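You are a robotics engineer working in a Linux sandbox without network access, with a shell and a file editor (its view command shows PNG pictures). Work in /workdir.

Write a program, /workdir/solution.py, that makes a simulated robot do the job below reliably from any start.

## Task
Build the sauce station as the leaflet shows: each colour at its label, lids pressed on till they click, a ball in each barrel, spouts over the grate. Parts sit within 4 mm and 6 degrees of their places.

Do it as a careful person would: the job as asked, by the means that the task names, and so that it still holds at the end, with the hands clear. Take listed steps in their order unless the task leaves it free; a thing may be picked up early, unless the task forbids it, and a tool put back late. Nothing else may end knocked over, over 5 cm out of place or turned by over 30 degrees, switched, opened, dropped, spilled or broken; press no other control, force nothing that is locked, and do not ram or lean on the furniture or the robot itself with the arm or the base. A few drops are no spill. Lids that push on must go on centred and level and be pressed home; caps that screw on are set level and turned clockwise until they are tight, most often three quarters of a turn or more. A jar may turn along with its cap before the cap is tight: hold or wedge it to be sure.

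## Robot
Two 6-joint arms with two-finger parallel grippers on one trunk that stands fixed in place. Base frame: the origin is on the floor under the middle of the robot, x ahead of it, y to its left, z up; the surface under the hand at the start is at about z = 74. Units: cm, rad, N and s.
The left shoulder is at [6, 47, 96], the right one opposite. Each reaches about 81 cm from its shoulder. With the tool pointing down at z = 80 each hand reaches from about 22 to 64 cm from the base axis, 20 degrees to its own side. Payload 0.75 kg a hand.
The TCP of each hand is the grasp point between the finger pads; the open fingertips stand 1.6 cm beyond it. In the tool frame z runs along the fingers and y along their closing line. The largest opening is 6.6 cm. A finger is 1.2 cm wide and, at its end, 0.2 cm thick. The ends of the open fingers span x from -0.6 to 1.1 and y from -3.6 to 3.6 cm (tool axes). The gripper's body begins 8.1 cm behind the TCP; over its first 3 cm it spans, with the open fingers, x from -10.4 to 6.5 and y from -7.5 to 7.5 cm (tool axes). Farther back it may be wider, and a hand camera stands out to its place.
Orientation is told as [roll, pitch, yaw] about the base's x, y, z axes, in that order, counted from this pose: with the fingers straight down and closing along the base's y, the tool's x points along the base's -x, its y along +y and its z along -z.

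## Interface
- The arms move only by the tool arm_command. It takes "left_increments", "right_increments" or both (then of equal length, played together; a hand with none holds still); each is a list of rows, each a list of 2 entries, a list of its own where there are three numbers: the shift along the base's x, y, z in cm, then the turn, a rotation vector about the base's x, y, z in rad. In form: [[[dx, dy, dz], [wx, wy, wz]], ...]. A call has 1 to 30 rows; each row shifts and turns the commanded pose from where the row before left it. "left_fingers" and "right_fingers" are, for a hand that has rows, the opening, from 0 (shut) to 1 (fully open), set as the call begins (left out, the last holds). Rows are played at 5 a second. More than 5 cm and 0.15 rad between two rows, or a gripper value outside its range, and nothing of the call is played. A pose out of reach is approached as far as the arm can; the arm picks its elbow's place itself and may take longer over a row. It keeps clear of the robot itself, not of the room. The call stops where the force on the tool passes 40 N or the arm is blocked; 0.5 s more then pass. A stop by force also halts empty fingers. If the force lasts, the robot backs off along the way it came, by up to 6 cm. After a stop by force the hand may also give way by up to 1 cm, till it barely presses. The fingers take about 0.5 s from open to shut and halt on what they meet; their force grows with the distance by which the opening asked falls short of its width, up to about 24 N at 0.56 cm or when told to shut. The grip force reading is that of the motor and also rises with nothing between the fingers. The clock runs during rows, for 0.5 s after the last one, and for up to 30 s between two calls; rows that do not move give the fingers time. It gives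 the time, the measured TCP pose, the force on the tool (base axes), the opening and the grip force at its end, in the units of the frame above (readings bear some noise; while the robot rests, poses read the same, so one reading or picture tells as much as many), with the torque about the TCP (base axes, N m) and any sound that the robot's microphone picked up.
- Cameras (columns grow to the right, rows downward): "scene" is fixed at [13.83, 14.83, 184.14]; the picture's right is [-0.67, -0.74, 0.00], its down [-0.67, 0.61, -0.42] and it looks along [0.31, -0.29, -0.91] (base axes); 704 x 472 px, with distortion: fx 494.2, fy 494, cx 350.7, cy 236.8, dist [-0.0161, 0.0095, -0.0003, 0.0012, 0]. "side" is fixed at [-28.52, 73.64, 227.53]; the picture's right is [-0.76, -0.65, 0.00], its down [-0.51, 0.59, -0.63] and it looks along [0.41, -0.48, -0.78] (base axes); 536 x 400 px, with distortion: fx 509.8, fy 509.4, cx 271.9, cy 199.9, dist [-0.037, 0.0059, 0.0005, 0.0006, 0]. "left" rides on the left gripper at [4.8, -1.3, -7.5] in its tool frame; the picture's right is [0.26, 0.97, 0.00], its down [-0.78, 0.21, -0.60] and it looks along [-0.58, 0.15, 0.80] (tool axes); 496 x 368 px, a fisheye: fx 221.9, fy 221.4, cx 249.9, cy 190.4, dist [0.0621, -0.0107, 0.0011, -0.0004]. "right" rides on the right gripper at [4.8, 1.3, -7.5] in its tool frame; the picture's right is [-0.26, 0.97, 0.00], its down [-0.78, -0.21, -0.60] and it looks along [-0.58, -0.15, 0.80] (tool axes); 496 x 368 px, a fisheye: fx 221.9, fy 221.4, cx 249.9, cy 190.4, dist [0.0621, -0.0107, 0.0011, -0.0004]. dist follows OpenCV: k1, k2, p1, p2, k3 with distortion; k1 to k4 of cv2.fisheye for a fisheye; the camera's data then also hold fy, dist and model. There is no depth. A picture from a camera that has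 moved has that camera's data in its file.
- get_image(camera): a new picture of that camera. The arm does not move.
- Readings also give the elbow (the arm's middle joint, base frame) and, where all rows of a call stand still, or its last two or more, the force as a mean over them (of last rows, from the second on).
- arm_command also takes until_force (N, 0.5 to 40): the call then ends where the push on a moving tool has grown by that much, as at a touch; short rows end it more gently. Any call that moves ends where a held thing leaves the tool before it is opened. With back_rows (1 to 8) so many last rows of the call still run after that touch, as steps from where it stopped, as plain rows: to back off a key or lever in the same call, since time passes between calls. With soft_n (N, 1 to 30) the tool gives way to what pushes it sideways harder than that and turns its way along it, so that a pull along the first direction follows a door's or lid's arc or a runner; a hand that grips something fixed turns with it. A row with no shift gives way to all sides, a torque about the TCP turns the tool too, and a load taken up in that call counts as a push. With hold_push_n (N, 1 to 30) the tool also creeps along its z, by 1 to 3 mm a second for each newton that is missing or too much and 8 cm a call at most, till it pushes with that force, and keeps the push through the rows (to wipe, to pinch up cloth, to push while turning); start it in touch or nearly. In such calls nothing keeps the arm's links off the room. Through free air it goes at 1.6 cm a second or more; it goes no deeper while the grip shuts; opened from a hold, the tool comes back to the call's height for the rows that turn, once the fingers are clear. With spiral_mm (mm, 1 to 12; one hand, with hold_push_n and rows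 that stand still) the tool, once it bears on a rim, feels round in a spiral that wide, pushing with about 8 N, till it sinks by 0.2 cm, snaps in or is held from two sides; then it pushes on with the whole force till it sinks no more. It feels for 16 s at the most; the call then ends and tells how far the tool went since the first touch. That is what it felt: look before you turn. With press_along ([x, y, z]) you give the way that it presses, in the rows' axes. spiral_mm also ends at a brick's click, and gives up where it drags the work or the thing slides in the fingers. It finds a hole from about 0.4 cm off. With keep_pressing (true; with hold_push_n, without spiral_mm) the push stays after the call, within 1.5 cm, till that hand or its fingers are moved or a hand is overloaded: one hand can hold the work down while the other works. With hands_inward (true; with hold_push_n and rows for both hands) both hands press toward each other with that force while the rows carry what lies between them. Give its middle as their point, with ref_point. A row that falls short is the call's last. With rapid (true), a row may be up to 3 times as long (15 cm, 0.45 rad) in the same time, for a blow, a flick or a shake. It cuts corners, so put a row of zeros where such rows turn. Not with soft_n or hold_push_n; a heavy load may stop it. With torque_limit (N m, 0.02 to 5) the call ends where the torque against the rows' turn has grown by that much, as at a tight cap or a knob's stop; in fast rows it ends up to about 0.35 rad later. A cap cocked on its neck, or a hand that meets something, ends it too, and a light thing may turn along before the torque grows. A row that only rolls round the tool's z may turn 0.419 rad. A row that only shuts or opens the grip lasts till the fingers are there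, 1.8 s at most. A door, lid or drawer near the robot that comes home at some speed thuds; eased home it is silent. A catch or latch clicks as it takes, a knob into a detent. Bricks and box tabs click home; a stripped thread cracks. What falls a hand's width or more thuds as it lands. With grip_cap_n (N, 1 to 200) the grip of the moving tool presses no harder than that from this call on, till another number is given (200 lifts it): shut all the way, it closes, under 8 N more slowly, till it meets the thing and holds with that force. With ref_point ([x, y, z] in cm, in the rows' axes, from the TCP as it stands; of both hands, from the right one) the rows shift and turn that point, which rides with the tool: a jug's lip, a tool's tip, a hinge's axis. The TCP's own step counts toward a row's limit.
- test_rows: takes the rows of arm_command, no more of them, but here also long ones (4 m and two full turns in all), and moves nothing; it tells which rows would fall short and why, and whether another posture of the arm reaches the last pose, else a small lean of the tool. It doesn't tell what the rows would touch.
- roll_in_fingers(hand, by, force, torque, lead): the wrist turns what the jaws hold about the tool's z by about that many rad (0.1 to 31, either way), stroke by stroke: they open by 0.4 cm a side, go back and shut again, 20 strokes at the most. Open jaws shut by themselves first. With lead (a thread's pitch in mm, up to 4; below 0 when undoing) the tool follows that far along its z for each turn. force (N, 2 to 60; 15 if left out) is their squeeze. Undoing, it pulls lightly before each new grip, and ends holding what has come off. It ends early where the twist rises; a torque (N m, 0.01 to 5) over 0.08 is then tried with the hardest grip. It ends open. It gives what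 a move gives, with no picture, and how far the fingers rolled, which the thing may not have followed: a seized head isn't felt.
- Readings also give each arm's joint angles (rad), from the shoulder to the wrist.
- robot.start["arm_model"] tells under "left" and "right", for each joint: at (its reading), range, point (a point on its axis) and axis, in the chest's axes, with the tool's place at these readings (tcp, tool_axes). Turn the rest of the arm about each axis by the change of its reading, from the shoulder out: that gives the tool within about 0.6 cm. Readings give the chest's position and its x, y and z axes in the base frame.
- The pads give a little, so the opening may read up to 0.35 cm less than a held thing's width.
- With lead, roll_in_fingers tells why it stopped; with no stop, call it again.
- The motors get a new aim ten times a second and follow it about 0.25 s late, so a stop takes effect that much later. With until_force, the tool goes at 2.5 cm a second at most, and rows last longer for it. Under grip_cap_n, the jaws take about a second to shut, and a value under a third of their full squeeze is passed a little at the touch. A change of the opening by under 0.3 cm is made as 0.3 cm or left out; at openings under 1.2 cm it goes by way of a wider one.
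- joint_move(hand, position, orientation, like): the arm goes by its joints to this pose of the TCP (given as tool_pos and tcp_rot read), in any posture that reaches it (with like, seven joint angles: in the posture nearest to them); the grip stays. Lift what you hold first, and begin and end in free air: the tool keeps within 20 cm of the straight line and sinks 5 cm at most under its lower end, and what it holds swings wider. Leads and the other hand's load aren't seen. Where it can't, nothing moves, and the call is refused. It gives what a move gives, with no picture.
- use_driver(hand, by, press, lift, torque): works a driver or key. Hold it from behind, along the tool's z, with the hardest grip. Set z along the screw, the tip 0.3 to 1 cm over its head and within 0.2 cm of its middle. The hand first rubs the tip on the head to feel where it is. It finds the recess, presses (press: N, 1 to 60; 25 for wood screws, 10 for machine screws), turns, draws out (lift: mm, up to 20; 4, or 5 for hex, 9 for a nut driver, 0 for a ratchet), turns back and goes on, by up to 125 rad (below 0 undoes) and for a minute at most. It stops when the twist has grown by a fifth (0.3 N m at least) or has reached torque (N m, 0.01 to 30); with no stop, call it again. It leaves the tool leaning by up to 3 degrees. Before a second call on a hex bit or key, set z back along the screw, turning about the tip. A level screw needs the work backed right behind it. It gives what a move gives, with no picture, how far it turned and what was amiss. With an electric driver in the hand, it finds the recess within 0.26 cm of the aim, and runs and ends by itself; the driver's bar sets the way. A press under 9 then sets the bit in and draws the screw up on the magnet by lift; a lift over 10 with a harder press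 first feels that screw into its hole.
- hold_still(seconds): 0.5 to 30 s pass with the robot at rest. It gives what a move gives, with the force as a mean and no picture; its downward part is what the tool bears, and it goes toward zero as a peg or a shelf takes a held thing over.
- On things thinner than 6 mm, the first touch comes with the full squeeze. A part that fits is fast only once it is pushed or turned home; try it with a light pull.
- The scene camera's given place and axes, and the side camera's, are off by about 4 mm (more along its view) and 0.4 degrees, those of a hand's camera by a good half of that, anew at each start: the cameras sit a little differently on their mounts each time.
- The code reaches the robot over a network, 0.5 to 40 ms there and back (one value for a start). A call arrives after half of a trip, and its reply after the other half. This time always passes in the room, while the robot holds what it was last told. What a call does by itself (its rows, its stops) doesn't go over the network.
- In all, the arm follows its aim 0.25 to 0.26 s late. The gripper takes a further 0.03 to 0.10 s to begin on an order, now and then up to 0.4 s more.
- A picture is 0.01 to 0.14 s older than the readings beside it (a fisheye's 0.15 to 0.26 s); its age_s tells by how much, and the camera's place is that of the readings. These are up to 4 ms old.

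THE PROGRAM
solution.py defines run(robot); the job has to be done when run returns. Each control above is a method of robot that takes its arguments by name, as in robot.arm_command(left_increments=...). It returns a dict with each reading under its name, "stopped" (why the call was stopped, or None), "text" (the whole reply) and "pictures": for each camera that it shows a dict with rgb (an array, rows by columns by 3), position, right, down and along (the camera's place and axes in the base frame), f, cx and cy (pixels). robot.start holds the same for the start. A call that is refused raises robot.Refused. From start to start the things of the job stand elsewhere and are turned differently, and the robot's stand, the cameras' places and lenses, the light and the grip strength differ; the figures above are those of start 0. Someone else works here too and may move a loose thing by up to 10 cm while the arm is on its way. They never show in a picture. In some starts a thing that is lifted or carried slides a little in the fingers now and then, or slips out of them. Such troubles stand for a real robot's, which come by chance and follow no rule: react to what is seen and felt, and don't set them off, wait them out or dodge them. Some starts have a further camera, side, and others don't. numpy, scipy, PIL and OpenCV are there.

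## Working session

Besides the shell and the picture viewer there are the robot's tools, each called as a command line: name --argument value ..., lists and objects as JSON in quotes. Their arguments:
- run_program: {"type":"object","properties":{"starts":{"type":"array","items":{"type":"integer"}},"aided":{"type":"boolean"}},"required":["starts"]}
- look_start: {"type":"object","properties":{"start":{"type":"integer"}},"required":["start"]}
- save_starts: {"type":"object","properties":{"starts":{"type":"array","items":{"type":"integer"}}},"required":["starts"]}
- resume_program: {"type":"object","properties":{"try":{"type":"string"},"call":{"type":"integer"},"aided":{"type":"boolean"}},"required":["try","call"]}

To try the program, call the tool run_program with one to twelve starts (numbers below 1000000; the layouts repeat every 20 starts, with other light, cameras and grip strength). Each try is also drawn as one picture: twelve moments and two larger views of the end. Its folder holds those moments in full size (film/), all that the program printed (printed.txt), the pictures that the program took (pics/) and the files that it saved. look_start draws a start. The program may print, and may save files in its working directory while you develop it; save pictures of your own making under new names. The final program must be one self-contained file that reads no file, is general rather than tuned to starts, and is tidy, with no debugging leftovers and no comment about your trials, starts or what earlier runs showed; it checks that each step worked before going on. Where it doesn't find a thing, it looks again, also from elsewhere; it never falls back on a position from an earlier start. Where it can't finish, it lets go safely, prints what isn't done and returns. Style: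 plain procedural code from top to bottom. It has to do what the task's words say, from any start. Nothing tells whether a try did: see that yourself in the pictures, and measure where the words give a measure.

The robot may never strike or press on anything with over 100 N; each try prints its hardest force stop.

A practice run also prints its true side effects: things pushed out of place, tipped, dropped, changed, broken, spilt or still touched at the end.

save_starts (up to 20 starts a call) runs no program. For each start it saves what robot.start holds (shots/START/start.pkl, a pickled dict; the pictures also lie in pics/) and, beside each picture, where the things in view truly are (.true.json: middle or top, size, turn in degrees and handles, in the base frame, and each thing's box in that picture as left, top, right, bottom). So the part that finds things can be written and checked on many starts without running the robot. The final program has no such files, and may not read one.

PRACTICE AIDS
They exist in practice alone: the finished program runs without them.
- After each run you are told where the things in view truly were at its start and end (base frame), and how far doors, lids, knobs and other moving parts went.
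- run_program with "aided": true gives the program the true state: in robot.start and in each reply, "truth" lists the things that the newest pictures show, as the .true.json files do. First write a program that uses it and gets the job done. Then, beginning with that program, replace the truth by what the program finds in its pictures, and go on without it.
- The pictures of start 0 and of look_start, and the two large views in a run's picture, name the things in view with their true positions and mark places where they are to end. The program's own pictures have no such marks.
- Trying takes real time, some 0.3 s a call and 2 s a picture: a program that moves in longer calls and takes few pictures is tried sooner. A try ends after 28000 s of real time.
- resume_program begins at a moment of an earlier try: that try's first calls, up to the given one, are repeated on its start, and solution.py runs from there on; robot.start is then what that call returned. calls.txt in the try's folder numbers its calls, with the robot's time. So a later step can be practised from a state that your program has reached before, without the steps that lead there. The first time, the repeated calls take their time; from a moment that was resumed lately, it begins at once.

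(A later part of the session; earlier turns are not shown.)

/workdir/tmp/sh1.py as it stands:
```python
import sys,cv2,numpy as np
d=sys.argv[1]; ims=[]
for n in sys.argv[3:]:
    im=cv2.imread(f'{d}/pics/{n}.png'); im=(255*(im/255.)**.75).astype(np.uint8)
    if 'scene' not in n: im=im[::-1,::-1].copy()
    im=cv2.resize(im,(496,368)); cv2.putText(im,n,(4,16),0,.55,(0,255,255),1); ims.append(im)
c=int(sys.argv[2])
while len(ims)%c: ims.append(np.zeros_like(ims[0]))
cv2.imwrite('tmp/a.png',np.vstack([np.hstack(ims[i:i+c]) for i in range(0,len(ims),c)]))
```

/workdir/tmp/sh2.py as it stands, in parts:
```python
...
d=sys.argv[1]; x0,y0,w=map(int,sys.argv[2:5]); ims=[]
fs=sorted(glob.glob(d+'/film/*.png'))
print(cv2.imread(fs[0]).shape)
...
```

View /workdir/tmp/a.png

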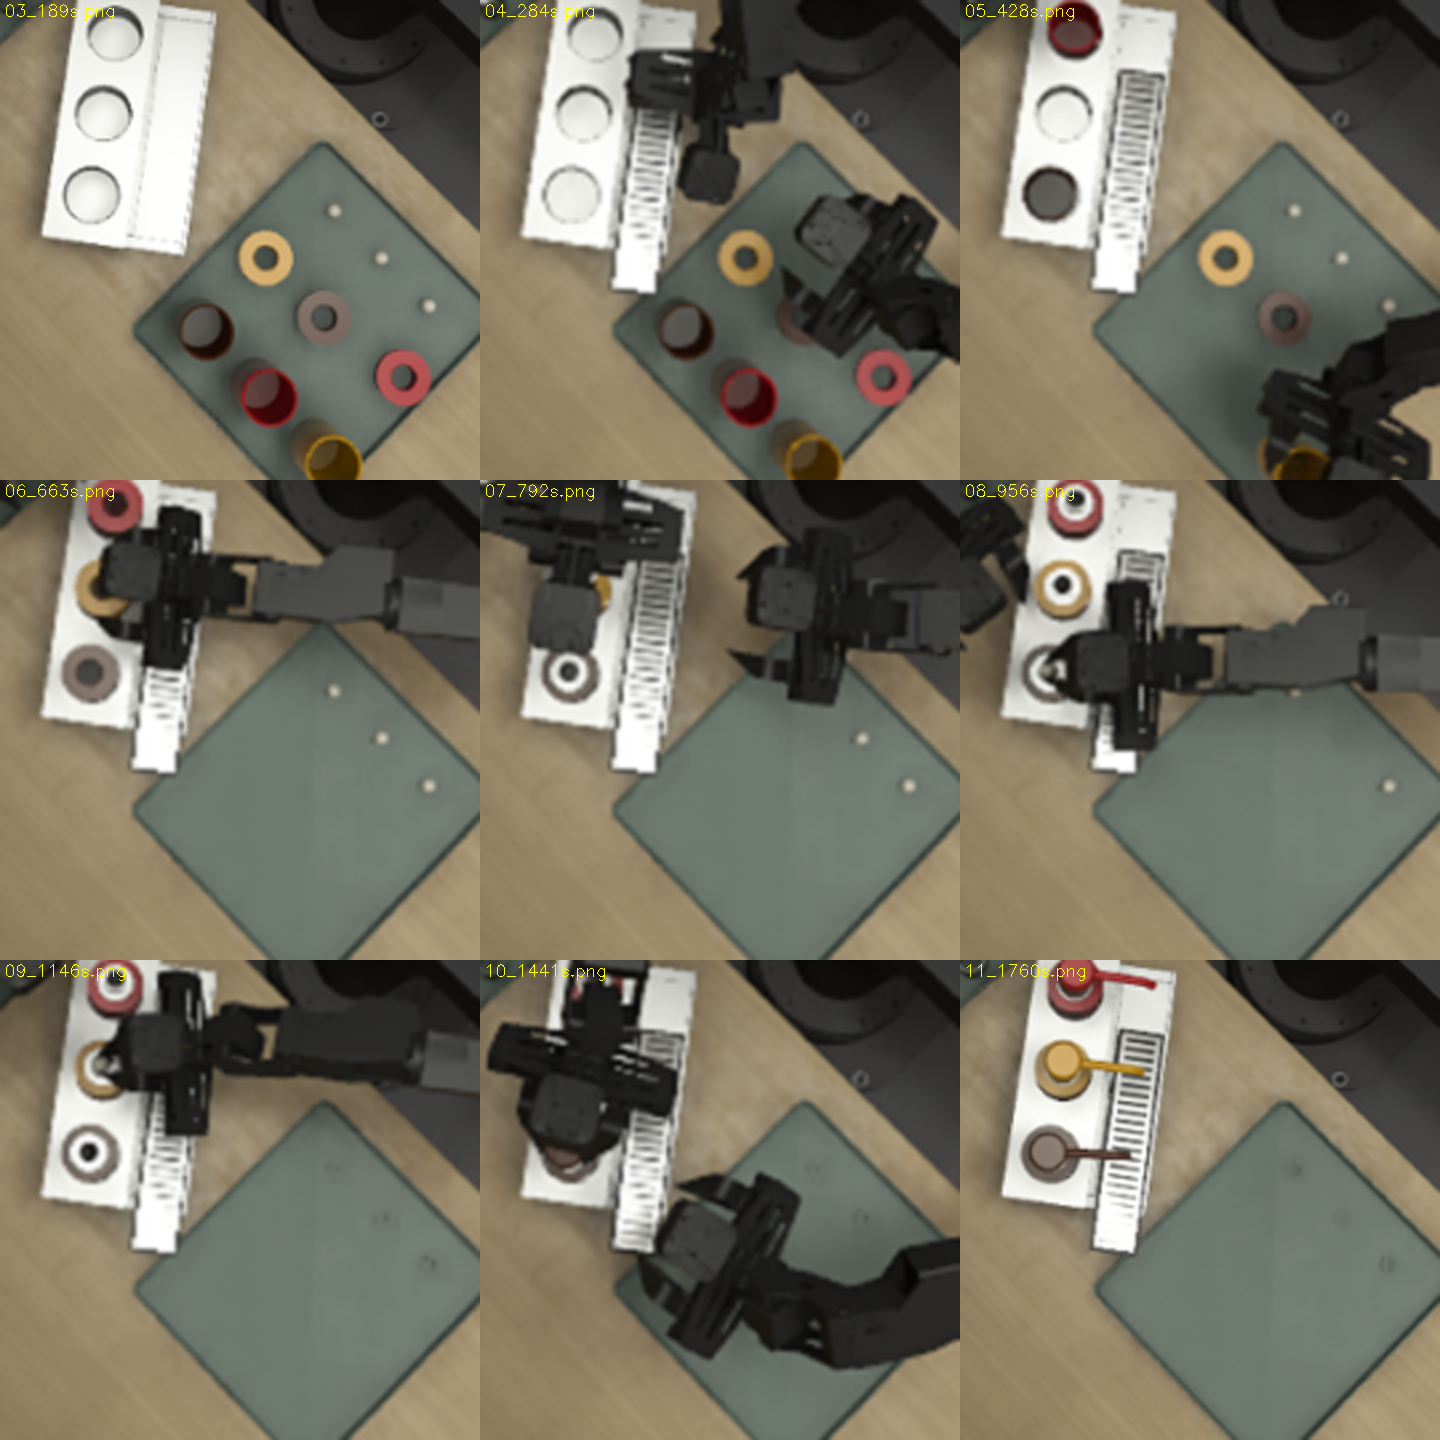

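```bash
cd /workdir && cat > dev/ends.py <<'EOF'
import sys,cv2,numpy as np,glob
# ends.py RUN [cols]: last film frame of each start, cropped round the brightest blob (the station)
ims=[]
for d in sorted(glob.glob(f'runs/{sys.argv[1]}_start*')):
    im=cv2.imread(sorted(glob.glob(d+'/film/*.png'))[-1]); g=im.min(2).astype(np.float32)
    sat=(im.max(2).astype(np.float32)-g)
    hsv=cv2.cvtColor(im,cv2.COLOR_BGR2HSV)
    red=((hsv[...,0]<6)|(hsv[...,0]>172))&(hsv[...,1]>110)&(hsv[...,2]>70)
    s=cv2.GaussianBlur((g>np.percentile(g,99)).astype(np.float32),(0,0),16)*(cv2.GaussianBlur(red.astype(np.float32),(0,0),25)+1e-4)
    y,x=np.unravel_index(s.argmax(),s.shape); h=62; k=380/(2*h)
    c=cv2.warpAffine(im,np.array([[k,0,190-k*x],[0,k,190-k*y]],float),(380,380),flags=cv2.INTER_CUBIC)
    cv2.putText(c,d.split('start')[-1],(4,18),0,.7,(0,255,255),2); ims.append(c)
c=int(sys.argv[2]) if len(sys.argv)>2 else 4
while len(ims)%c: ims.append(np.zeros_like(ims[0]))
cv2.imwrite('tmp/a.png',np.vstack([np.hstack(ims[i:i+c]) for i in range(0,len(ims),c)]))
EOF
./py dev/ends.py 025; cp tmp/a.png tmp/b.png; ./py dev/ends.py 023
```

```text
(no output)
```

View /workdir/tmp/b.png

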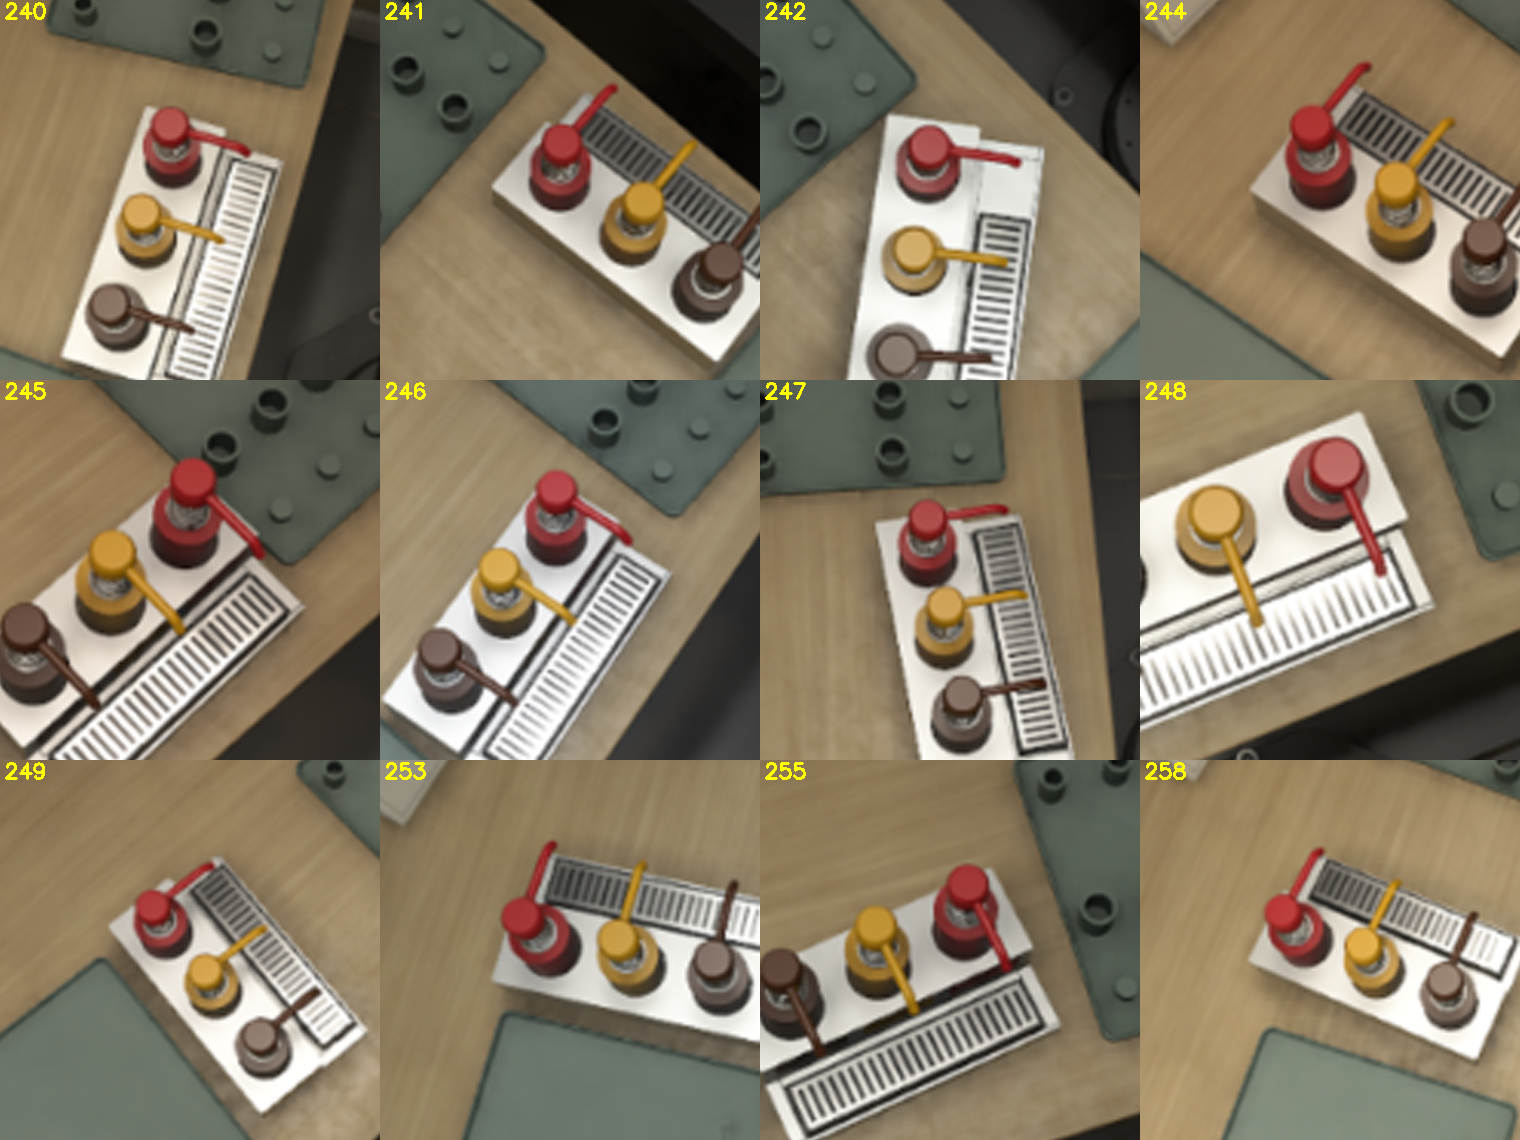

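View /workdir/tmp/a.png

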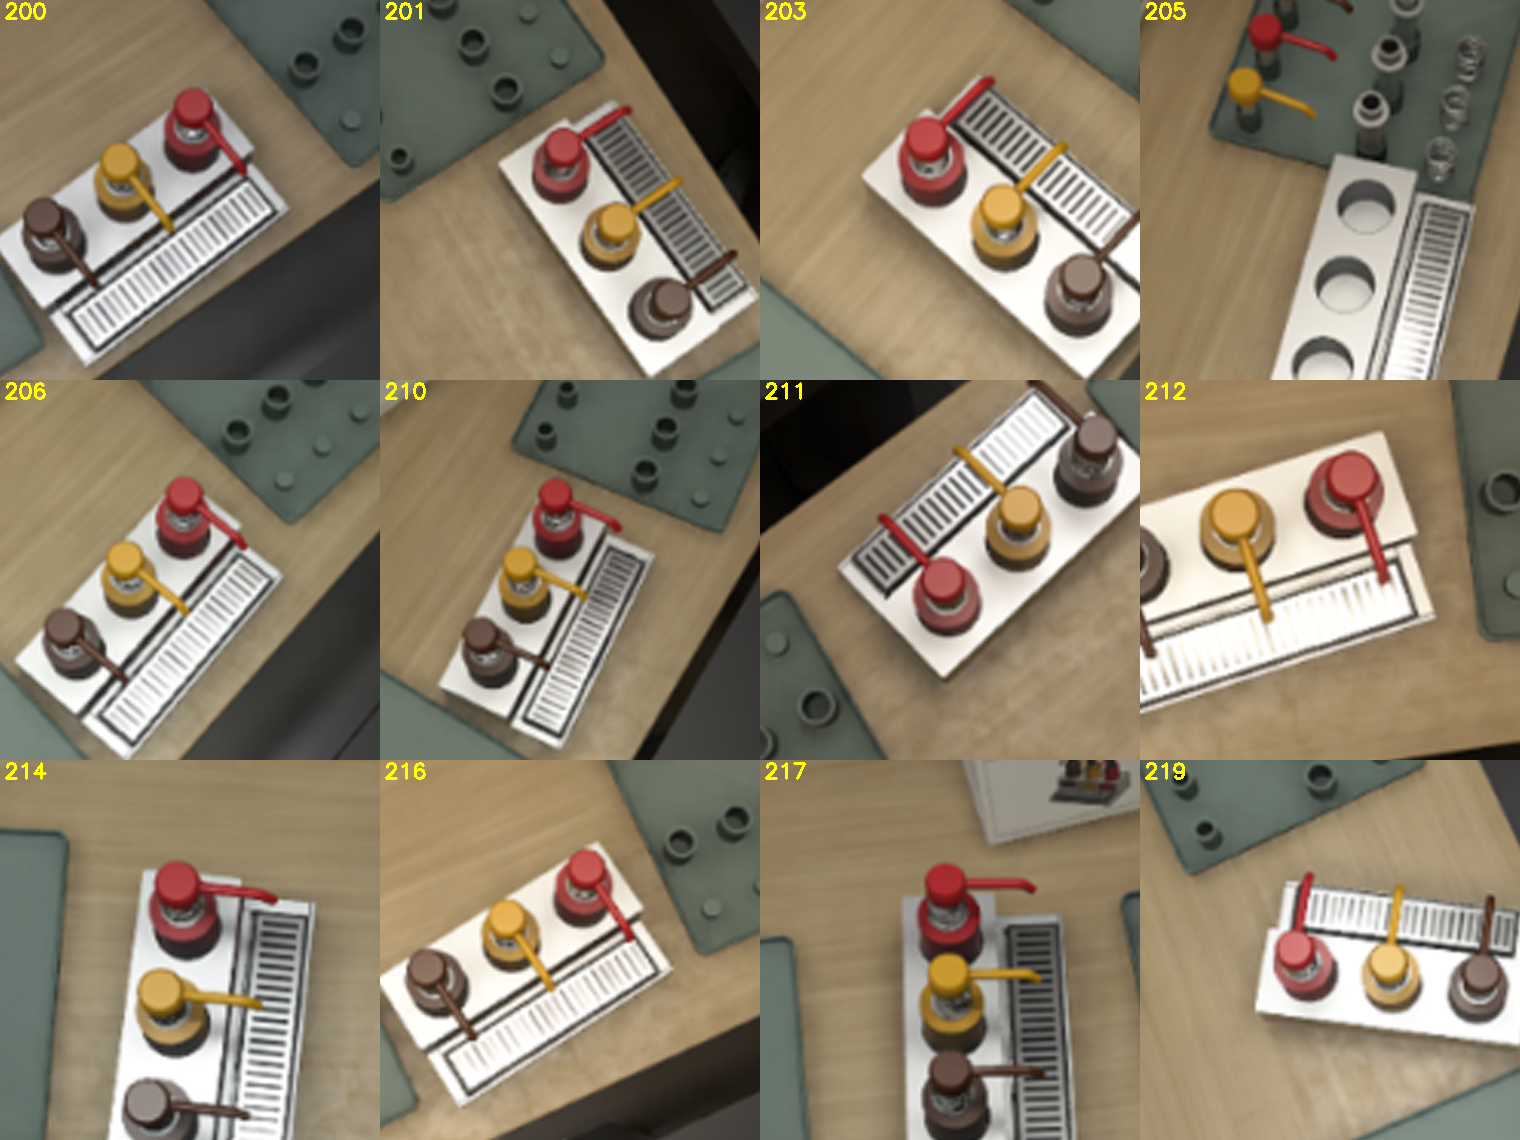

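```bash
cd /workdir && ls runs/025_start242/pics | grep png | sort -n | awk -F_ '$1>=100 && $1<=160' | tr '\n' ' '; echo; sed -n 100,156p runs/025_start242/calls.txt | tr '\n' ';'; echo; cat src/b_shapes.py
```

```text
102_scene.png 104_right.png 110_scene.png 112_right.png 116_right.png 118_right.png 122_right.png 126_left.png 130_left.png 131_right.png 137_left.png 138_right.png 140_left.png 145_left.png 146_right.png 152_scene.png 156_left.png 158_left.png 
100 255.2 s arm_command;101 255.2 s get_image;102 263.6 s arm_command;103 269.1 s arm_command;104 269.1 s get_image;105 269.4 s get_image;106 271.3 s arm_command;107 272.4 s arm_command;108 273.6 s arm_command;109 274.7 s arm_command;110 275.8 s arm_command;111 275.8 s get_image;112 276.2 s get_image;113 278.2 s arm_command;114 278.3 s get_image;115 280.1 s arm_command;116 282.1 s arm_command;117 283.6 s arm_command;118 283.6 s get_image;119 284.1 s get_image;120 291.1 s arm_command;121 292.2 s arm_command;122 298.8 s arm_command;123 302.7 s arm_command;124 302.7 s get_image;125 309.6 s arm_command;126 313.5 s arm_command;127 314.3 s joint_move;128 314.3 s get_image;129 316.1 s arm_command;130 316.1 s get_image;131 318.2 s arm_command;132 319.4 s arm_command;133 320.5 s arm_command;134 321.6 s arm_command;135 323.5 s arm_command;136 325.8 s arm_command;137 325.8 s get_image;138 332.9 s arm_command;139 333.7 s arm_command;140 333.7 s get_image;141 340.8 s arm_command;142 341.7 s arm_command;143 341.7 s get_image;144 342.1 s get_image;145 343.8 s arm_command;146 344.9 s arm_command;147 346.0 s arm_command;148 347.1 s arm_command;149 348.2 s arm_command;150 348.3 s get_image;151 348.6 s get_image;152 350.9 s arm_command;153 350.9 s get_image;154 353.4 s arm_command;155 353.4 s get_image;156 356.1 s arm_command;


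# ---------------------------------------------------------------- the kit's shapes

# Each part has its origin at its foot and z along its axis; the station's front is its -y.
BLOCK_X, BLOCK_FRONT, BLOCK_BACK, BLOCK_FOOT, BLOCK_TOP = 13.52, -1.1, 7.64, 0.23, 6.56
HOLE_PITCH, HOLE_Y, HOLE_R, HOLE_MOUTH, HOLE_FLOOR = 8.6, 3.13, 2.87, 2.92, 1.2
APRON_X, APRON_FRONT, APRON_TOP = 13.47, -7.6, 1.56
RECESS_X, RECESS_FRONT, RECESS_BACK, RECESS_FLOOR = 12.2, -7.19, -1.81, 1.33
LABEL_X, LABEL_LOW, LABEL_HIGH = 3.47, 3.51, 6.02
JAR_R, JAR_BORE, JAR_TOP = 2.75, 2.44, 9.9
LID_R, LID_HOLE, LID_PLUG, LID_RIM, LID_TOP = 2.86, 1.25, 2.35, 0.6, 1.56
TUBE_R, NECK_R, FLANGE_R, FLANGE_LOW, FLANGE_HIGH, BARREL_TOP = 1.19, 1.2, 1.8, 9.81, 10.19, 11.98
BORE_R, BORE_MOUTH, BORE_CHAMFER = 0.86, 0.94, 0.12
BALL_R, BALL_SEAT, TUBE_TIP_R, ROD_TIP_R = 0.75, 2.0, 1.08, 0.68
COIL_R, WIRE_R, COIL_LOW, COIL_HIGH, SPRING_TOP = 1.53, 0.12, 0.26, 4.1, 4.42
ROD_R, HEAD_R, HEAD_LOW, HEAD_TOP, CROWN_R, CROWN_LOW = 0.77, 1.79, 7.6, 9.57, 1.51, 9.17
SPOUT_R, SPOUT_Z, SPOUT_BEND, BEND_Z, SPOUT_END, SPOUT_END_Z = 0.43, 8.56, 6.6, 8.2, 7.63, 6.75
GRATE_X, GRATE_Y, GRATE_TOP, PLATE_X, PLATE_Y = 12.06, 2.47, 1.66, 11.68, 2.15
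TRAY_FLOOR, RIM_TOP, TRAY_TOP = 0.4, 0.95, 1.09
JAR_TRAY_X, JAR_TRAY_NEAR, JAR_TRAY_FAR, SEAT_PITCH = 13.32, -4.89, 24.04, 7.0
PUMP_TRAY_LEFT, PUMP_TRAY_RIGHT, PUMP_TRAY_NEAR, PUMP_TRAY_FAR = -9.38, 17.25, -11.88, 17.88
SOCKET_PITCH, SOCKET_TOP, BARREL_SOCKET_R, ROD_SOCKET_R, ROD_SOCKET_Y = 6.6, 3.85, 1.67, 1.26, 13.82
TIP_BACK, TIP_FRONT, TIP_THICK, PAD_BACK, PAD_GAP, EDGE_FRONT, EDGE_THICK = -0.13, 0.83, 0.23, -1.26, 0.32, 1.46, 1.57


def curve(points, radius=0.0):
    """One edge; with a radius, the two outlines of a tube round it."""
    points = np.asarray(points, float)
    rows = np.c_[(points[1:] + points[:-1]) / 2, np.diff(points, axis=0), np.full(len(points) - 1, radius)]
    return np.r_[rows, rows * [1, 1, 1, -1, -1, -1, 1]] if radius else rows


def line(start, end, count, radius=0.0):
    return curve(np.linspace(start, end, count + 1), radius)


def ring(r, z, count, x=0.0, y=0.0, radius=0.0):
    angles, r = np.linspace(0, 2 * np.pi, count + 1), r / np.cos(np.pi / count)
    return curve(np.c_[x + r * np.cos(angles), y + r * np.sin(angles), np.full(count + 1, z)], radius)


def wall(r, low, high, count, x=0.0, y=0.0):
    return line((x, y, low), (x, y, high), count, r)


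def rectangle(left, right, near, far, z, corner, counts):
    return ([line((left + corner, y, z), (right - corner, y, z), counts[0]) for y in (near, far)]
            + [line((x, near + corner, z), (x, far - corner, z), counts[1]) for x in (left, right)])


def shape(edges, boxes=(), cylinders=(), mouths=()):
    """Edges to look for; solids as (low, high) and (x, y, r, low, high); their openings as (x, y, r, z)."""
    return {"edges": np.vstack(edges), "group": np.repeat(np.arange(len(edges)), [len(edge) for edge in edges]),
            "boxes": np.array(boxes, float), "cylinders": np.array(cylinders, float), "mouths": mouths}


def station_shape():
    holes = (-HOLE_PITCH, 0, HOLE_PITCH)
    edges = rectangle(-BLOCK_X, BLOCK_X, BLOCK_FRONT, BLOCK_BACK, BLOCK_TOP, 0.5, (36, 14))
    edges += [ring(r, z, 44, x, HOLE_Y) for x in holes for r, z in ((HOLE_MOUTH, BLOCK_TOP), (HOLE_R, HOLE_FLOOR))]
    edges += rectangle(-RECESS_X, RECESS_X, RECESS_FRONT, RECESS_BACK, APRON_TOP, 0.2, (24, 8))
    edges += [line((-APRON_X, APRON_FRONT, z), (APRON_X, APRON_FRONT, z), 24) for z in (BLOCK_FOOT, APRON_TOP)]
    edges += [line((-BLOCK_X, BLOCK_BACK, BLOCK_FOOT), (BLOCK_X, BLOCK_BACK, BLOCK_FOOT), 24)]
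    for side in (-1, 1):
        edges += [line((side * APRON_X, APRON_FRONT, APRON_TOP), (side * APRON_X, BLOCK_FRONT, APRON_TOP), 10),
                  line((side * BLOCK_X, APRON_FRONT, BLOCK_FOOT), (side * BLOCK_X, BLOCK_BACK, BLOCK_FOOT), 16)]
    for x in holes:
        edges += [line((x - LABEL_X, BLOCK_FRONT, z), (x + LABEL_X, BLOCK_FRONT, z), 8) for z in (LABEL_LOW, LABEL_HIGH)]
        edges += [line((end, BLOCK_FRONT, LABEL_LOW), (end, BLOCK_FRONT, LABEL_HIGH), 4) for end in (x - LABEL_X, x + LABEL_X)]
    return shape(edges, [((-BLOCK_X, BLOCK_FRONT, 0), (BLOCK_X, BLOCK_BACK, BLOCK_TOP)),
                         ((-APRON_X, APRON_FRONT, 0), (APRON_X, BLOCK_FRONT, APRON_TOP))],
                 mouths=[(x, HOLE_Y, HOLE_MOUTH, BLOCK_TOP) for x in holes])


def jar_tray_shape():
    rims = [((x - 0.2, JAR_TRAY_NEAR, 0), (x + 0.2, JAR_TRAY_FAR, RIM_TOP)) for x in (0.3 - JAR_TRAY_X, JAR_TRAY_X - 0.3)]
    rims += [((-JAR_TRAY_X, y - 0.2, 0), (JAR_TRAY_X, y + 0.2, RIM_TOP)) for y in (JAR_TRAY_NEAR + 0.3, JAR_TRAY_FAR - 0.3)]
    return shape(rectangle(-JAR_TRAY_X, JAR_TRAY_X, JAR_TRAY_NEAR, JAR_TRAY_FAR, TRAY_TOP, 1.2, (30, 30)), rims)


def pump_tray_shape():
    sockets = [(x, y, r, 0, SOCKET_TOP) for x in (-SOCKET_PITCH, 0, SOCKET_PITCH)
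               for y, r in ((0, BARREL_SOCKET_R), (ROD_SOCKET_Y, ROD_SOCKET_R))]
    edges = rectangle(PUMP_TRAY_LEFT, PUMP_TRAY_RIGHT, PUMP_TRAY_NEAR, PUMP_TRAY_FAR, TRAY_TOP, 1.2, (30, 30))
    for x, y, r, _, top in sockets:
        edges += [ring(r, top, 18, x, y), ring(r, TRAY_FLOOR, 18, x, y), wall(r, TRAY_FLOOR + 0.2, top - 0.2, 5, x, y)]
    return shape(edges, cylinders=sockets)


def spring_shape():
    turns = np.linspace(0, 7, 155)
    heights = np.interp(turns, (0, 1, 6, 7), (WIRE_R, COIL_LOW, COIL_HIGH, SPRING_TOP - WIRE_R))
    wire = np.c_[COIL_R * np.cos(2 * np.pi * turns), COIL_R * np.sin(2 * np.pi * turns), heights]
    return shape([curve(wire[first:first + 23], WIRE_R) for first in range(0, 154, 22)],
                 cylinders=[(0, 0, COIL_R + WIRE_R, 0, SPRING_TOP)], mouths=[(0, 0, COIL_R - WIRE_R, SPRING_TOP)])


def fingers_shape():
    """The outline of the fully open fingers as their own camera sees it."""
    edges = []
    for side in (-1, 1):
        back, front, pad, edge = ((x, side * (FULL_WIDTH / 2 + y), z) for x, y, z in (
            (TIP_BACK, 0, FINGERTIP), (TIP_FRONT, 0, FINGERTIP), (PAD_BACK, PAD_GAP, -1.5), (EDGE_FRONT, EDGE_THICK, -1.5)))
        edges += [line(back, front, 6), line(back, pad, 14), line(np.add(front, (0, side * TIP_THICK, 0)), edge, 14)]
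    return shape(edges)


def make_shapes():
    return {
        "station": station_shape(),
        "jar tray": jar_tray_shape(),
        "pump tray": pump_tray_shape(),
        "fingers": fingers_shape(),
        "grate": shape(rectangle(-GRATE_X, GRATE_X, -GRATE_Y, GRATE_Y, GRATE_TOP, 0.3, (30, 10))
                       + rectangle(-GRATE_X, GRATE_X, -GRATE_Y, GRATE_Y, 0, 0.3, (30, 10))
                       + rectangle(-PLATE_X, PLATE_X, -PLATE_Y, PLATE_Y, GRATE_TOP, 0.1, (30, 10)),
                       [((-GRATE_X, -GRATE_Y, 0), (GRATE_X, GRATE_Y, GRATE_TOP))]),
        "jar": shape([ring(JAR_R, JAR_TOP, 40), ring(JAR_BORE, JAR_TOP, 30), ring(JAR_R, 0, 40),
                      wall(JAR_R, 0.2, JAR_TOP - 0.2, 22)],
                     cylinders=[(0, 0, JAR_R, 0, JAR_TOP)]),
        "lid": shape([ring(LID_R, LID_TOP, 44), ring(LID_HOLE, LID_TOP, 26), ring(LID_R, LID_RIM, 44), ring(LID_PLUG, 0, 30)],
                     cylinders=[(0, 0, LID_R, LID_RIM, LID_TOP), (0, 0, LID_PLUG, 0, LID_RIM)],
                     mouths=[(0, 0, LID_HOLE, LID_TOP)]),
        "barrel": shape([ring(NECK_R, BARREL_TOP, 22), ring(BORE_MOUTH, BARREL_TOP, 20),
                         ring(BORE_R, BARREL_TOP - BORE_CHAMFER, 20), ring(FLANGE_R, FLANGE_HIGH, 28),
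                         ring(FLANGE_R, FLANGE_LOW, 28), ring(TUBE_TIP_R, 0, 20), wall(TUBE_R, 0.4, FLANGE_LOW, 24),
                         wall(NECK_R, FLANGE_HIGH + 0.1, BARREL_TOP - 0.1, 5)],
                        cylinders=[(0, 0, TUBE_TIP_R, 0, 0.3), (0, 0, TUBE_R, 0.3, FLANGE_LOW),
                                   (0, 0, FLANGE_R, FLANGE_LOW, FLANGE_HIGH), (0, 0, NECK_R, FLANGE_HIGH, BARREL_TOP)],
                        mouths=[(0, 0, BORE_MOUTH, BARREL_TOP)]),
        "ball": shape([ring(BALL_R, 0, 20) + [0, 0, BALL_R, 0, 0, 0, 0]],
                      cylinders=[(0, 0, 0.8 * BALL_R, 0.2 * BALL_R, 1.8 * BALL_R)]),
        "spring": spring_shape(),
        "plunger": shape([ring(CROWN_R, HEAD_TOP, 28), ring(HEAD_R, CROWN_LOW, 28), ring(HEAD_R, HEAD_LOW, 28),
                          ring(ROD_TIP_R, 0, 16), wall(HEAD_R, HEAD_LOW + 0.1, CROWN_LOW - 0.1, 4),
                          wall(ROD_R, 0.5, HEAD_LOW, 20),
                          line((0, -HEAD_R - 0.1, SPOUT_Z), (0, -SPOUT_BEND, BEND_Z), 14, SPOUT_R),
                          line((0, -SPOUT_BEND, BEND_Z), (0, -SPOUT_END, SPOUT_END_Z), 5, SPOUT_R)],
                         [((-0.3, -SPOUT_BEND, SPOUT_Z - 0.3), (0.3, 0, BEND_Z + 0.3)),
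                          ((-0.2, -SPOUT_END, SPOUT_END_Z), (0.2, 0.3 - SPOUT_END, SPOUT_END_Z + 0.4))],
                         [(0, 0, ROD_TIP_R, 0, 0.4), (0, 0, ROD_R, 0.4, HEAD_LOW), (0, 0, HEAD_R, HEAD_LOW, CROWN_LOW),
                          (0, 0, CROWN_R, CROWN_LOW, HEAD_TOP)]),
    }


SHAPES = make_shapes()
```

```bash
cd /workdir && ls runs/025_start242/pics | grep png | sort -n | awk -F_ '$1<=100' | tr '\n' ' '; ./py tmp/sh1.py runs/025_start242 3 094_scene 096_right 102_scene 104_right 110_scene 112_right 116_right 118_right 122_right 126_left 130_left 131_right 2>&1 | tail -1
```

```text
000_left.png 000_right.png 000_scene.png 000_side.png 008_scene.png 011_left.png 014_left.png 020_right.png 023_right.png 029_right.png 033_right.png 046_right.png 050_right.png 065_right.png 068_right.png 073_scene.png 078_scene.png 080_right.png 086_scene.png 088_right.png 094_scene.png 096_right.png 
```

View /workdir/tmp/a.png

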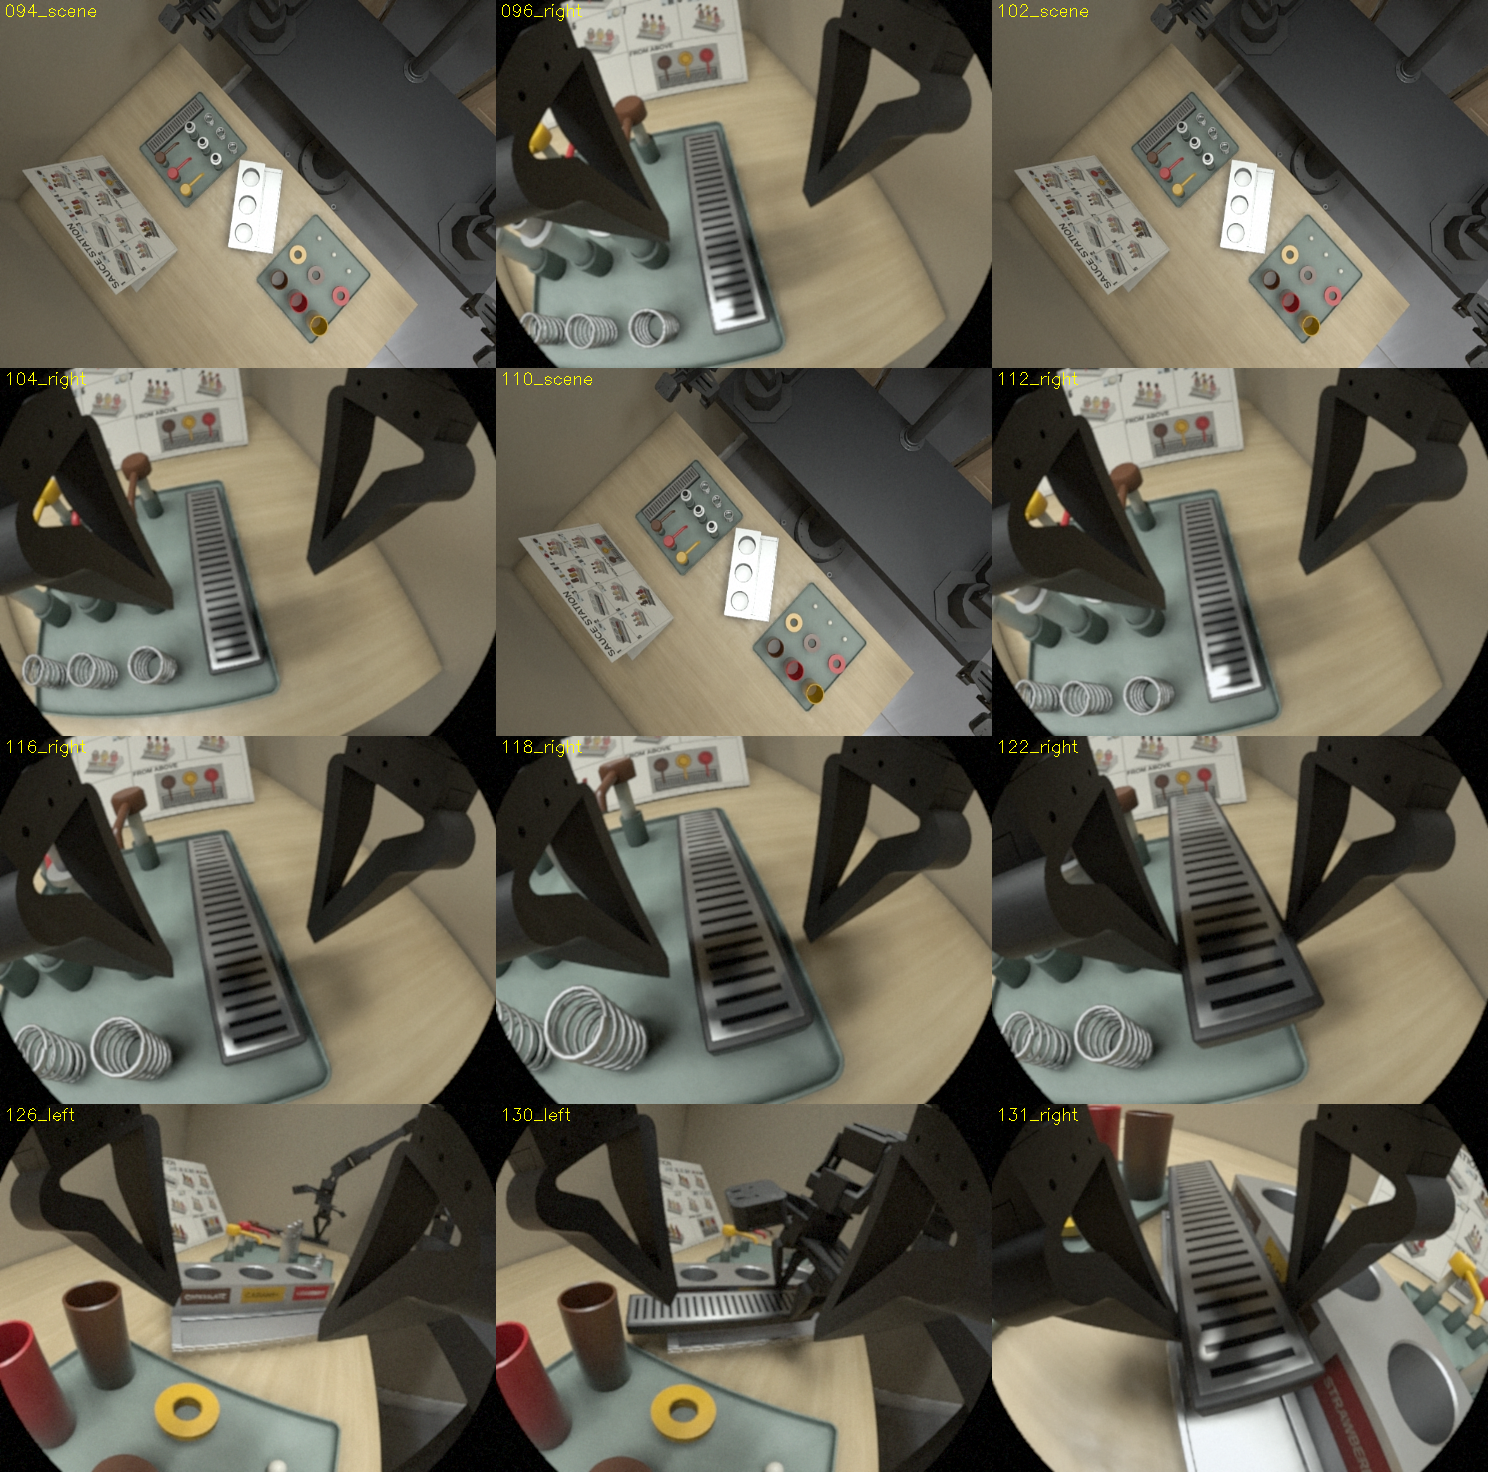

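```bash
cd /workdir && cat dev/tools.py; cat dev/verify.py | head -40; ls runs | wc -l; ls runs/*/log.pkl | wc -l; ls runs/*/log.pkl | cut -d/ -f2 | cut -d_ -f1 | uniq -c | tr '\n' ' '; df -h . | tail -1
```

```text
import sys,pickle,json,glob,copy,time,os
sys.path.insert(0,'/workdir/dev')
import numpy as np, cv2
import lib
from lib import *
np.set_printoptions(precision=2,suppress=True,linewidth=220)
def rundir(r):
    return r if os.path.isdir(str(r)) else sorted(glob.glob(f'/workdir/runs/*_start{r}'))[-1]
def loadrun(r):
    d=rundir(r); L=pickle.load(open(d+'/log.pkl','rb')); L['dir']=d
    st=dict(L['start']); st['pictures']={}
    for c in('left','right','scene') if os.path.exists(d+'/pics/000_left.json') else ():
        p=json.load(open(f'{d}/pics/000_{c}.json')); p['rgb']=cv2.imread(f'{d}/pics/000_{c}.png')[...,::-1].copy(); st['pictures'][c]=p
    fs=sorted((f for f in glob.glob(d+'/pics/*.png') if '/000_' not in f),key=lambda f:int(os.path.basename(f).split('_')[0])); gs=[e for e in L['log'] if e['name']=='get_image']
    for e,f in zip(gs[::-1],fs[::-1]): e['file']=f
    L['start']=st; return L
def picture(L,e):
    c=e['args']['camera']; p=dict(e['reply']['pictures'][c]); p['rgb']=cv2.imread(e['file'])[...,::-1].copy(); return prepare(p,c)
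def getstate(): return copy.deepcopy(dict(NODES=NODES,ARMS=ARMS,FILTER=FILTER))
def setstate(s):
    s=copy.deepcopy(s)
    for k,d in(('NODES',NODES),('ARMS',ARMS),('FILTER',FILTER)): d.clear(); d.update(s[k])
    lib.TRIED[:]=s.get('TRIED',s.get('EARLIER',{}).get('emptied',[])[-1:])
    for k in('BUILT','TAKEN_FROM','HUES'): getattr(lib,k).clear(); getattr(lib,k).update(s.get(k,{}))
    FILTER['cov']=FILTER['cov'].astype(float)
def draw(view,names=None,s=2,crop=None,text=''):
    im=cv2.resize((255*(view['rgb'][...,::-1]/255.)**.7).astype(np.uint8),None,fx=s,fy=s,interpolation=cv2.INTER_CUBIC)
    own=NODES[view['camera']]['parent']; names=list(names or things())+([own] if own and ARMS[own]['width']>6.54 and not carried(own) else [])
    for n,e in visible_edges(view,names).items():
        px,nr,w,_=edge_rows(view,relative(view,n)[0],*e[:2]); off,wo=edge_offsets(view,px,nr,.7)
        for u,o,k in zip(px,off,wo): cv2.circle(im,tuple(np.round(((u+.5)*s-.5)*16).astype(int)),13,(0,255,0) if k>.1 and abs(o)<1.1 else (255,0,255),-1,cv2.LINE_AA,4)
    if crop is not None:
        c=(project(view,apply(inverse(where(view['camera'])),crop[0]))*s).astype(int); h=crop[1]; im=cv2.copyMakeBorder(im,2000,2000,2000,2000,0)[2000+c[1]-h:2000+c[1]+h,2000+c[0]-h:2000+c[0]+h]
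    im=(im[::-1,::-1] if own else im).copy(); cv2.putText(im,text,(4,16),0,.55,(0,255,255),1); return im
def sheet(ims,cols,out='/workdir/tmp/a.png'):
    ims=[cv2.resize(i,ims[0].shape[1::-1]) for i in ims]
    while len(ims)%cols: ims.append(ims[0]*0)
    cv2.imwrite(out,np.vstack([np.hstack(ims[i:i+cols]) for i in range(0,len(ims),cols)]))
def from_truth(T,sg=0.03):
    g=lambda n:sorted([t for t in T if n in t['name']],key=lambda t:-t['centre'][1])
    t=g('station')[0]; put('station','table',flat_pose(*t['centre'][:2],0,np.radians(t['yaw'])),spread(sg,0,0,.3),'station')
    for kind,n in(('jar tray','ball'),('pump tray','barrel')):
        b=np.array([t['centre'] for t in g(n)]); v=b[2]-b[0]
        if n=='barrel' and np.linalg.norm(b[0]+b[2]-2*b[1])>.5: b[2]=2*b[1]-b[0]; v=b[2]-b[0]
        put(kind,'table',flat_pose(*b.mean(0)[:2],0,np.arctan2(v[1],v[0])),spread(sg,0,0,.3),kind)
    def add(name,kind,tray,c,z,yaw,s): put(name,tray,inverse(where(tray))@flat_pose(c[0],c[1],z,np.radians(yaw)),s,kind)
    for i in range(3):
        add(f'jar {i}','jar','jar tray',g('jar')[i]['centre'],74.4,0,spread(.05,0,0,0))
        add(f'ball {i}','ball','jar tray',g('ball')[i]['centre'],75.22-lib.BALL_R,0,spread(.05,.05,0,0))
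        put(f'lid {i}','jar tray',flat_pose((i-1)*8.4,9.5,.4),spread(1,0,0,0),'lid')
        add(f'barrel {i}','barrel','pump tray',g('barrel')[i]['centre'],74.4,0,spread(.08,0,1,0))
        add(f'spring {i}','spring','pump tray',g('spring')[i]['centre'],74.4,g('spring')[i]['yaw'],spread(.05,0,0,1))
        t=g('plunger')[i]; put(f'plunger {i}','pump tray',flat_pose((i-1)*6.6,13.7,.4),spread(.15,.05,2,3),'plunger')
    put('grate','pump tray',flat_pose(13.9,3,.4,np.pi/2),spread(.6,0,0,2),'grate')
def replay(L,each=None,truth=True):
    begin(L['start']); first=True
    for e in L['log']:
        if e['name']!='get_image':
            old={h:ARMS[h]['joints'] for h in HANDS}; take_readings(e['reply'])
            for h in HANDS:
                d=40*np.linalg.norm(ARMS[h]['joints']-old[h])
                if d>.05: renew_slack(h,d)
        else:
            v=picture(L,e)
            if first and truth: from_truth(e['reply']['truth'])
            first=False; t=time.time(); v['report']=observe(v); v['dt']=time.time()-t
            if each: each(v,e)
def loadold(run,s):
    O=pickle.load(open(f'/workdir/runs/{run}_start{s}/log.pkl','rb')); T=json.load(open(f'/workdir/shots/{s}/pics/000_scene.true.json'))['things']; log=[]
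    fs=sorted((f for f in glob.glob(f'/workdir/runs/{run}_start{s}/pics/*.png') if '/000_' not in f),key=lambda f:int(os.path.basename(f).split('_')[0]))
    for i,(tag,c,r,rd) in enumerate(O):
        log+=[dict(name='arm_command',reply=rd),dict(name='get_image',call=int(os.path.basename(fs[i])[:3]),args=dict(camera=c),file=fs[i],reply=dict(truth=T,pictures={c:{k:v for k,v in r['pictures'][c].items() if k!='rgb'}}))]
    return dict(log=log,start=pickle.load(open(f'/workdir/shots/{s}/start.pkl','rb')))
def setdim(**k):
    for n,v in k.items(): setattr(lib,n,v)
    SHAPES.update(lib.make_shapes())
from tools import *
# last logged truth of every built part, in the station's frame (aided runs)
for d in sorted(glob.glob('/workdir/runs/'+sys.argv[1]+'*')):
    L=pickle.load(open(d+'/log.pkl','rb')); T=[e['reply'].get('truth',[]) for e in L['log'] if e['name']=='get_image']
    st=None; last={}
    for tt in T:
        for t in tt:
            if 'station' in t['name']: st=t
        for t in tt:
            if st and 'station' not in t['name']:
                p=apply(inverse(flat_pose(*st['centre'][:2],74,np.radians(st['yaw']))),t['centre']); h=int(np.clip(round(p[0]/8.6),-1,1))
                if abs(p[0]-8.6*h)<1.5 and abs(p[1])<6: last[t['name'].split()[-1],h]=(p,t['tilt'],t['name'],(t['yaw']-st['yaw']+90)%180-90)
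    s=[]
    for k in('grate','jar','lid','barrel','ball','spring','plunger'):
        v=[last[k,h] for h in(-1,0,1) if (k,h) in last]
        s.append(f"{k[:3]}{len(v)} z{min(x[0][2] for x in v):.1f}-{max(x[0][2] for x in v):.1f}"+(' '+''.join(x[2][0] for x in v) if k in('jar','lid','plunger') else '')+(f" y{max(abs(x[3]) for x in v):.0f}" if k in('plunger','grate') else '')+(f" t{max(x[1] for x in v)}" if k!='ball' else '') if v else k[:3]+'?')
    print(d[-3:],' | '.join(s))
93
79
      1 002       2 004       1 005       1 006       2 007       8 008       2 009       4 010       6 011       1 012       6 013       1 014       6 018       6 019       4 020       6 021       8 022      12 023       2 024 /dev/vda        252G  9.6G   72G  12% /
```

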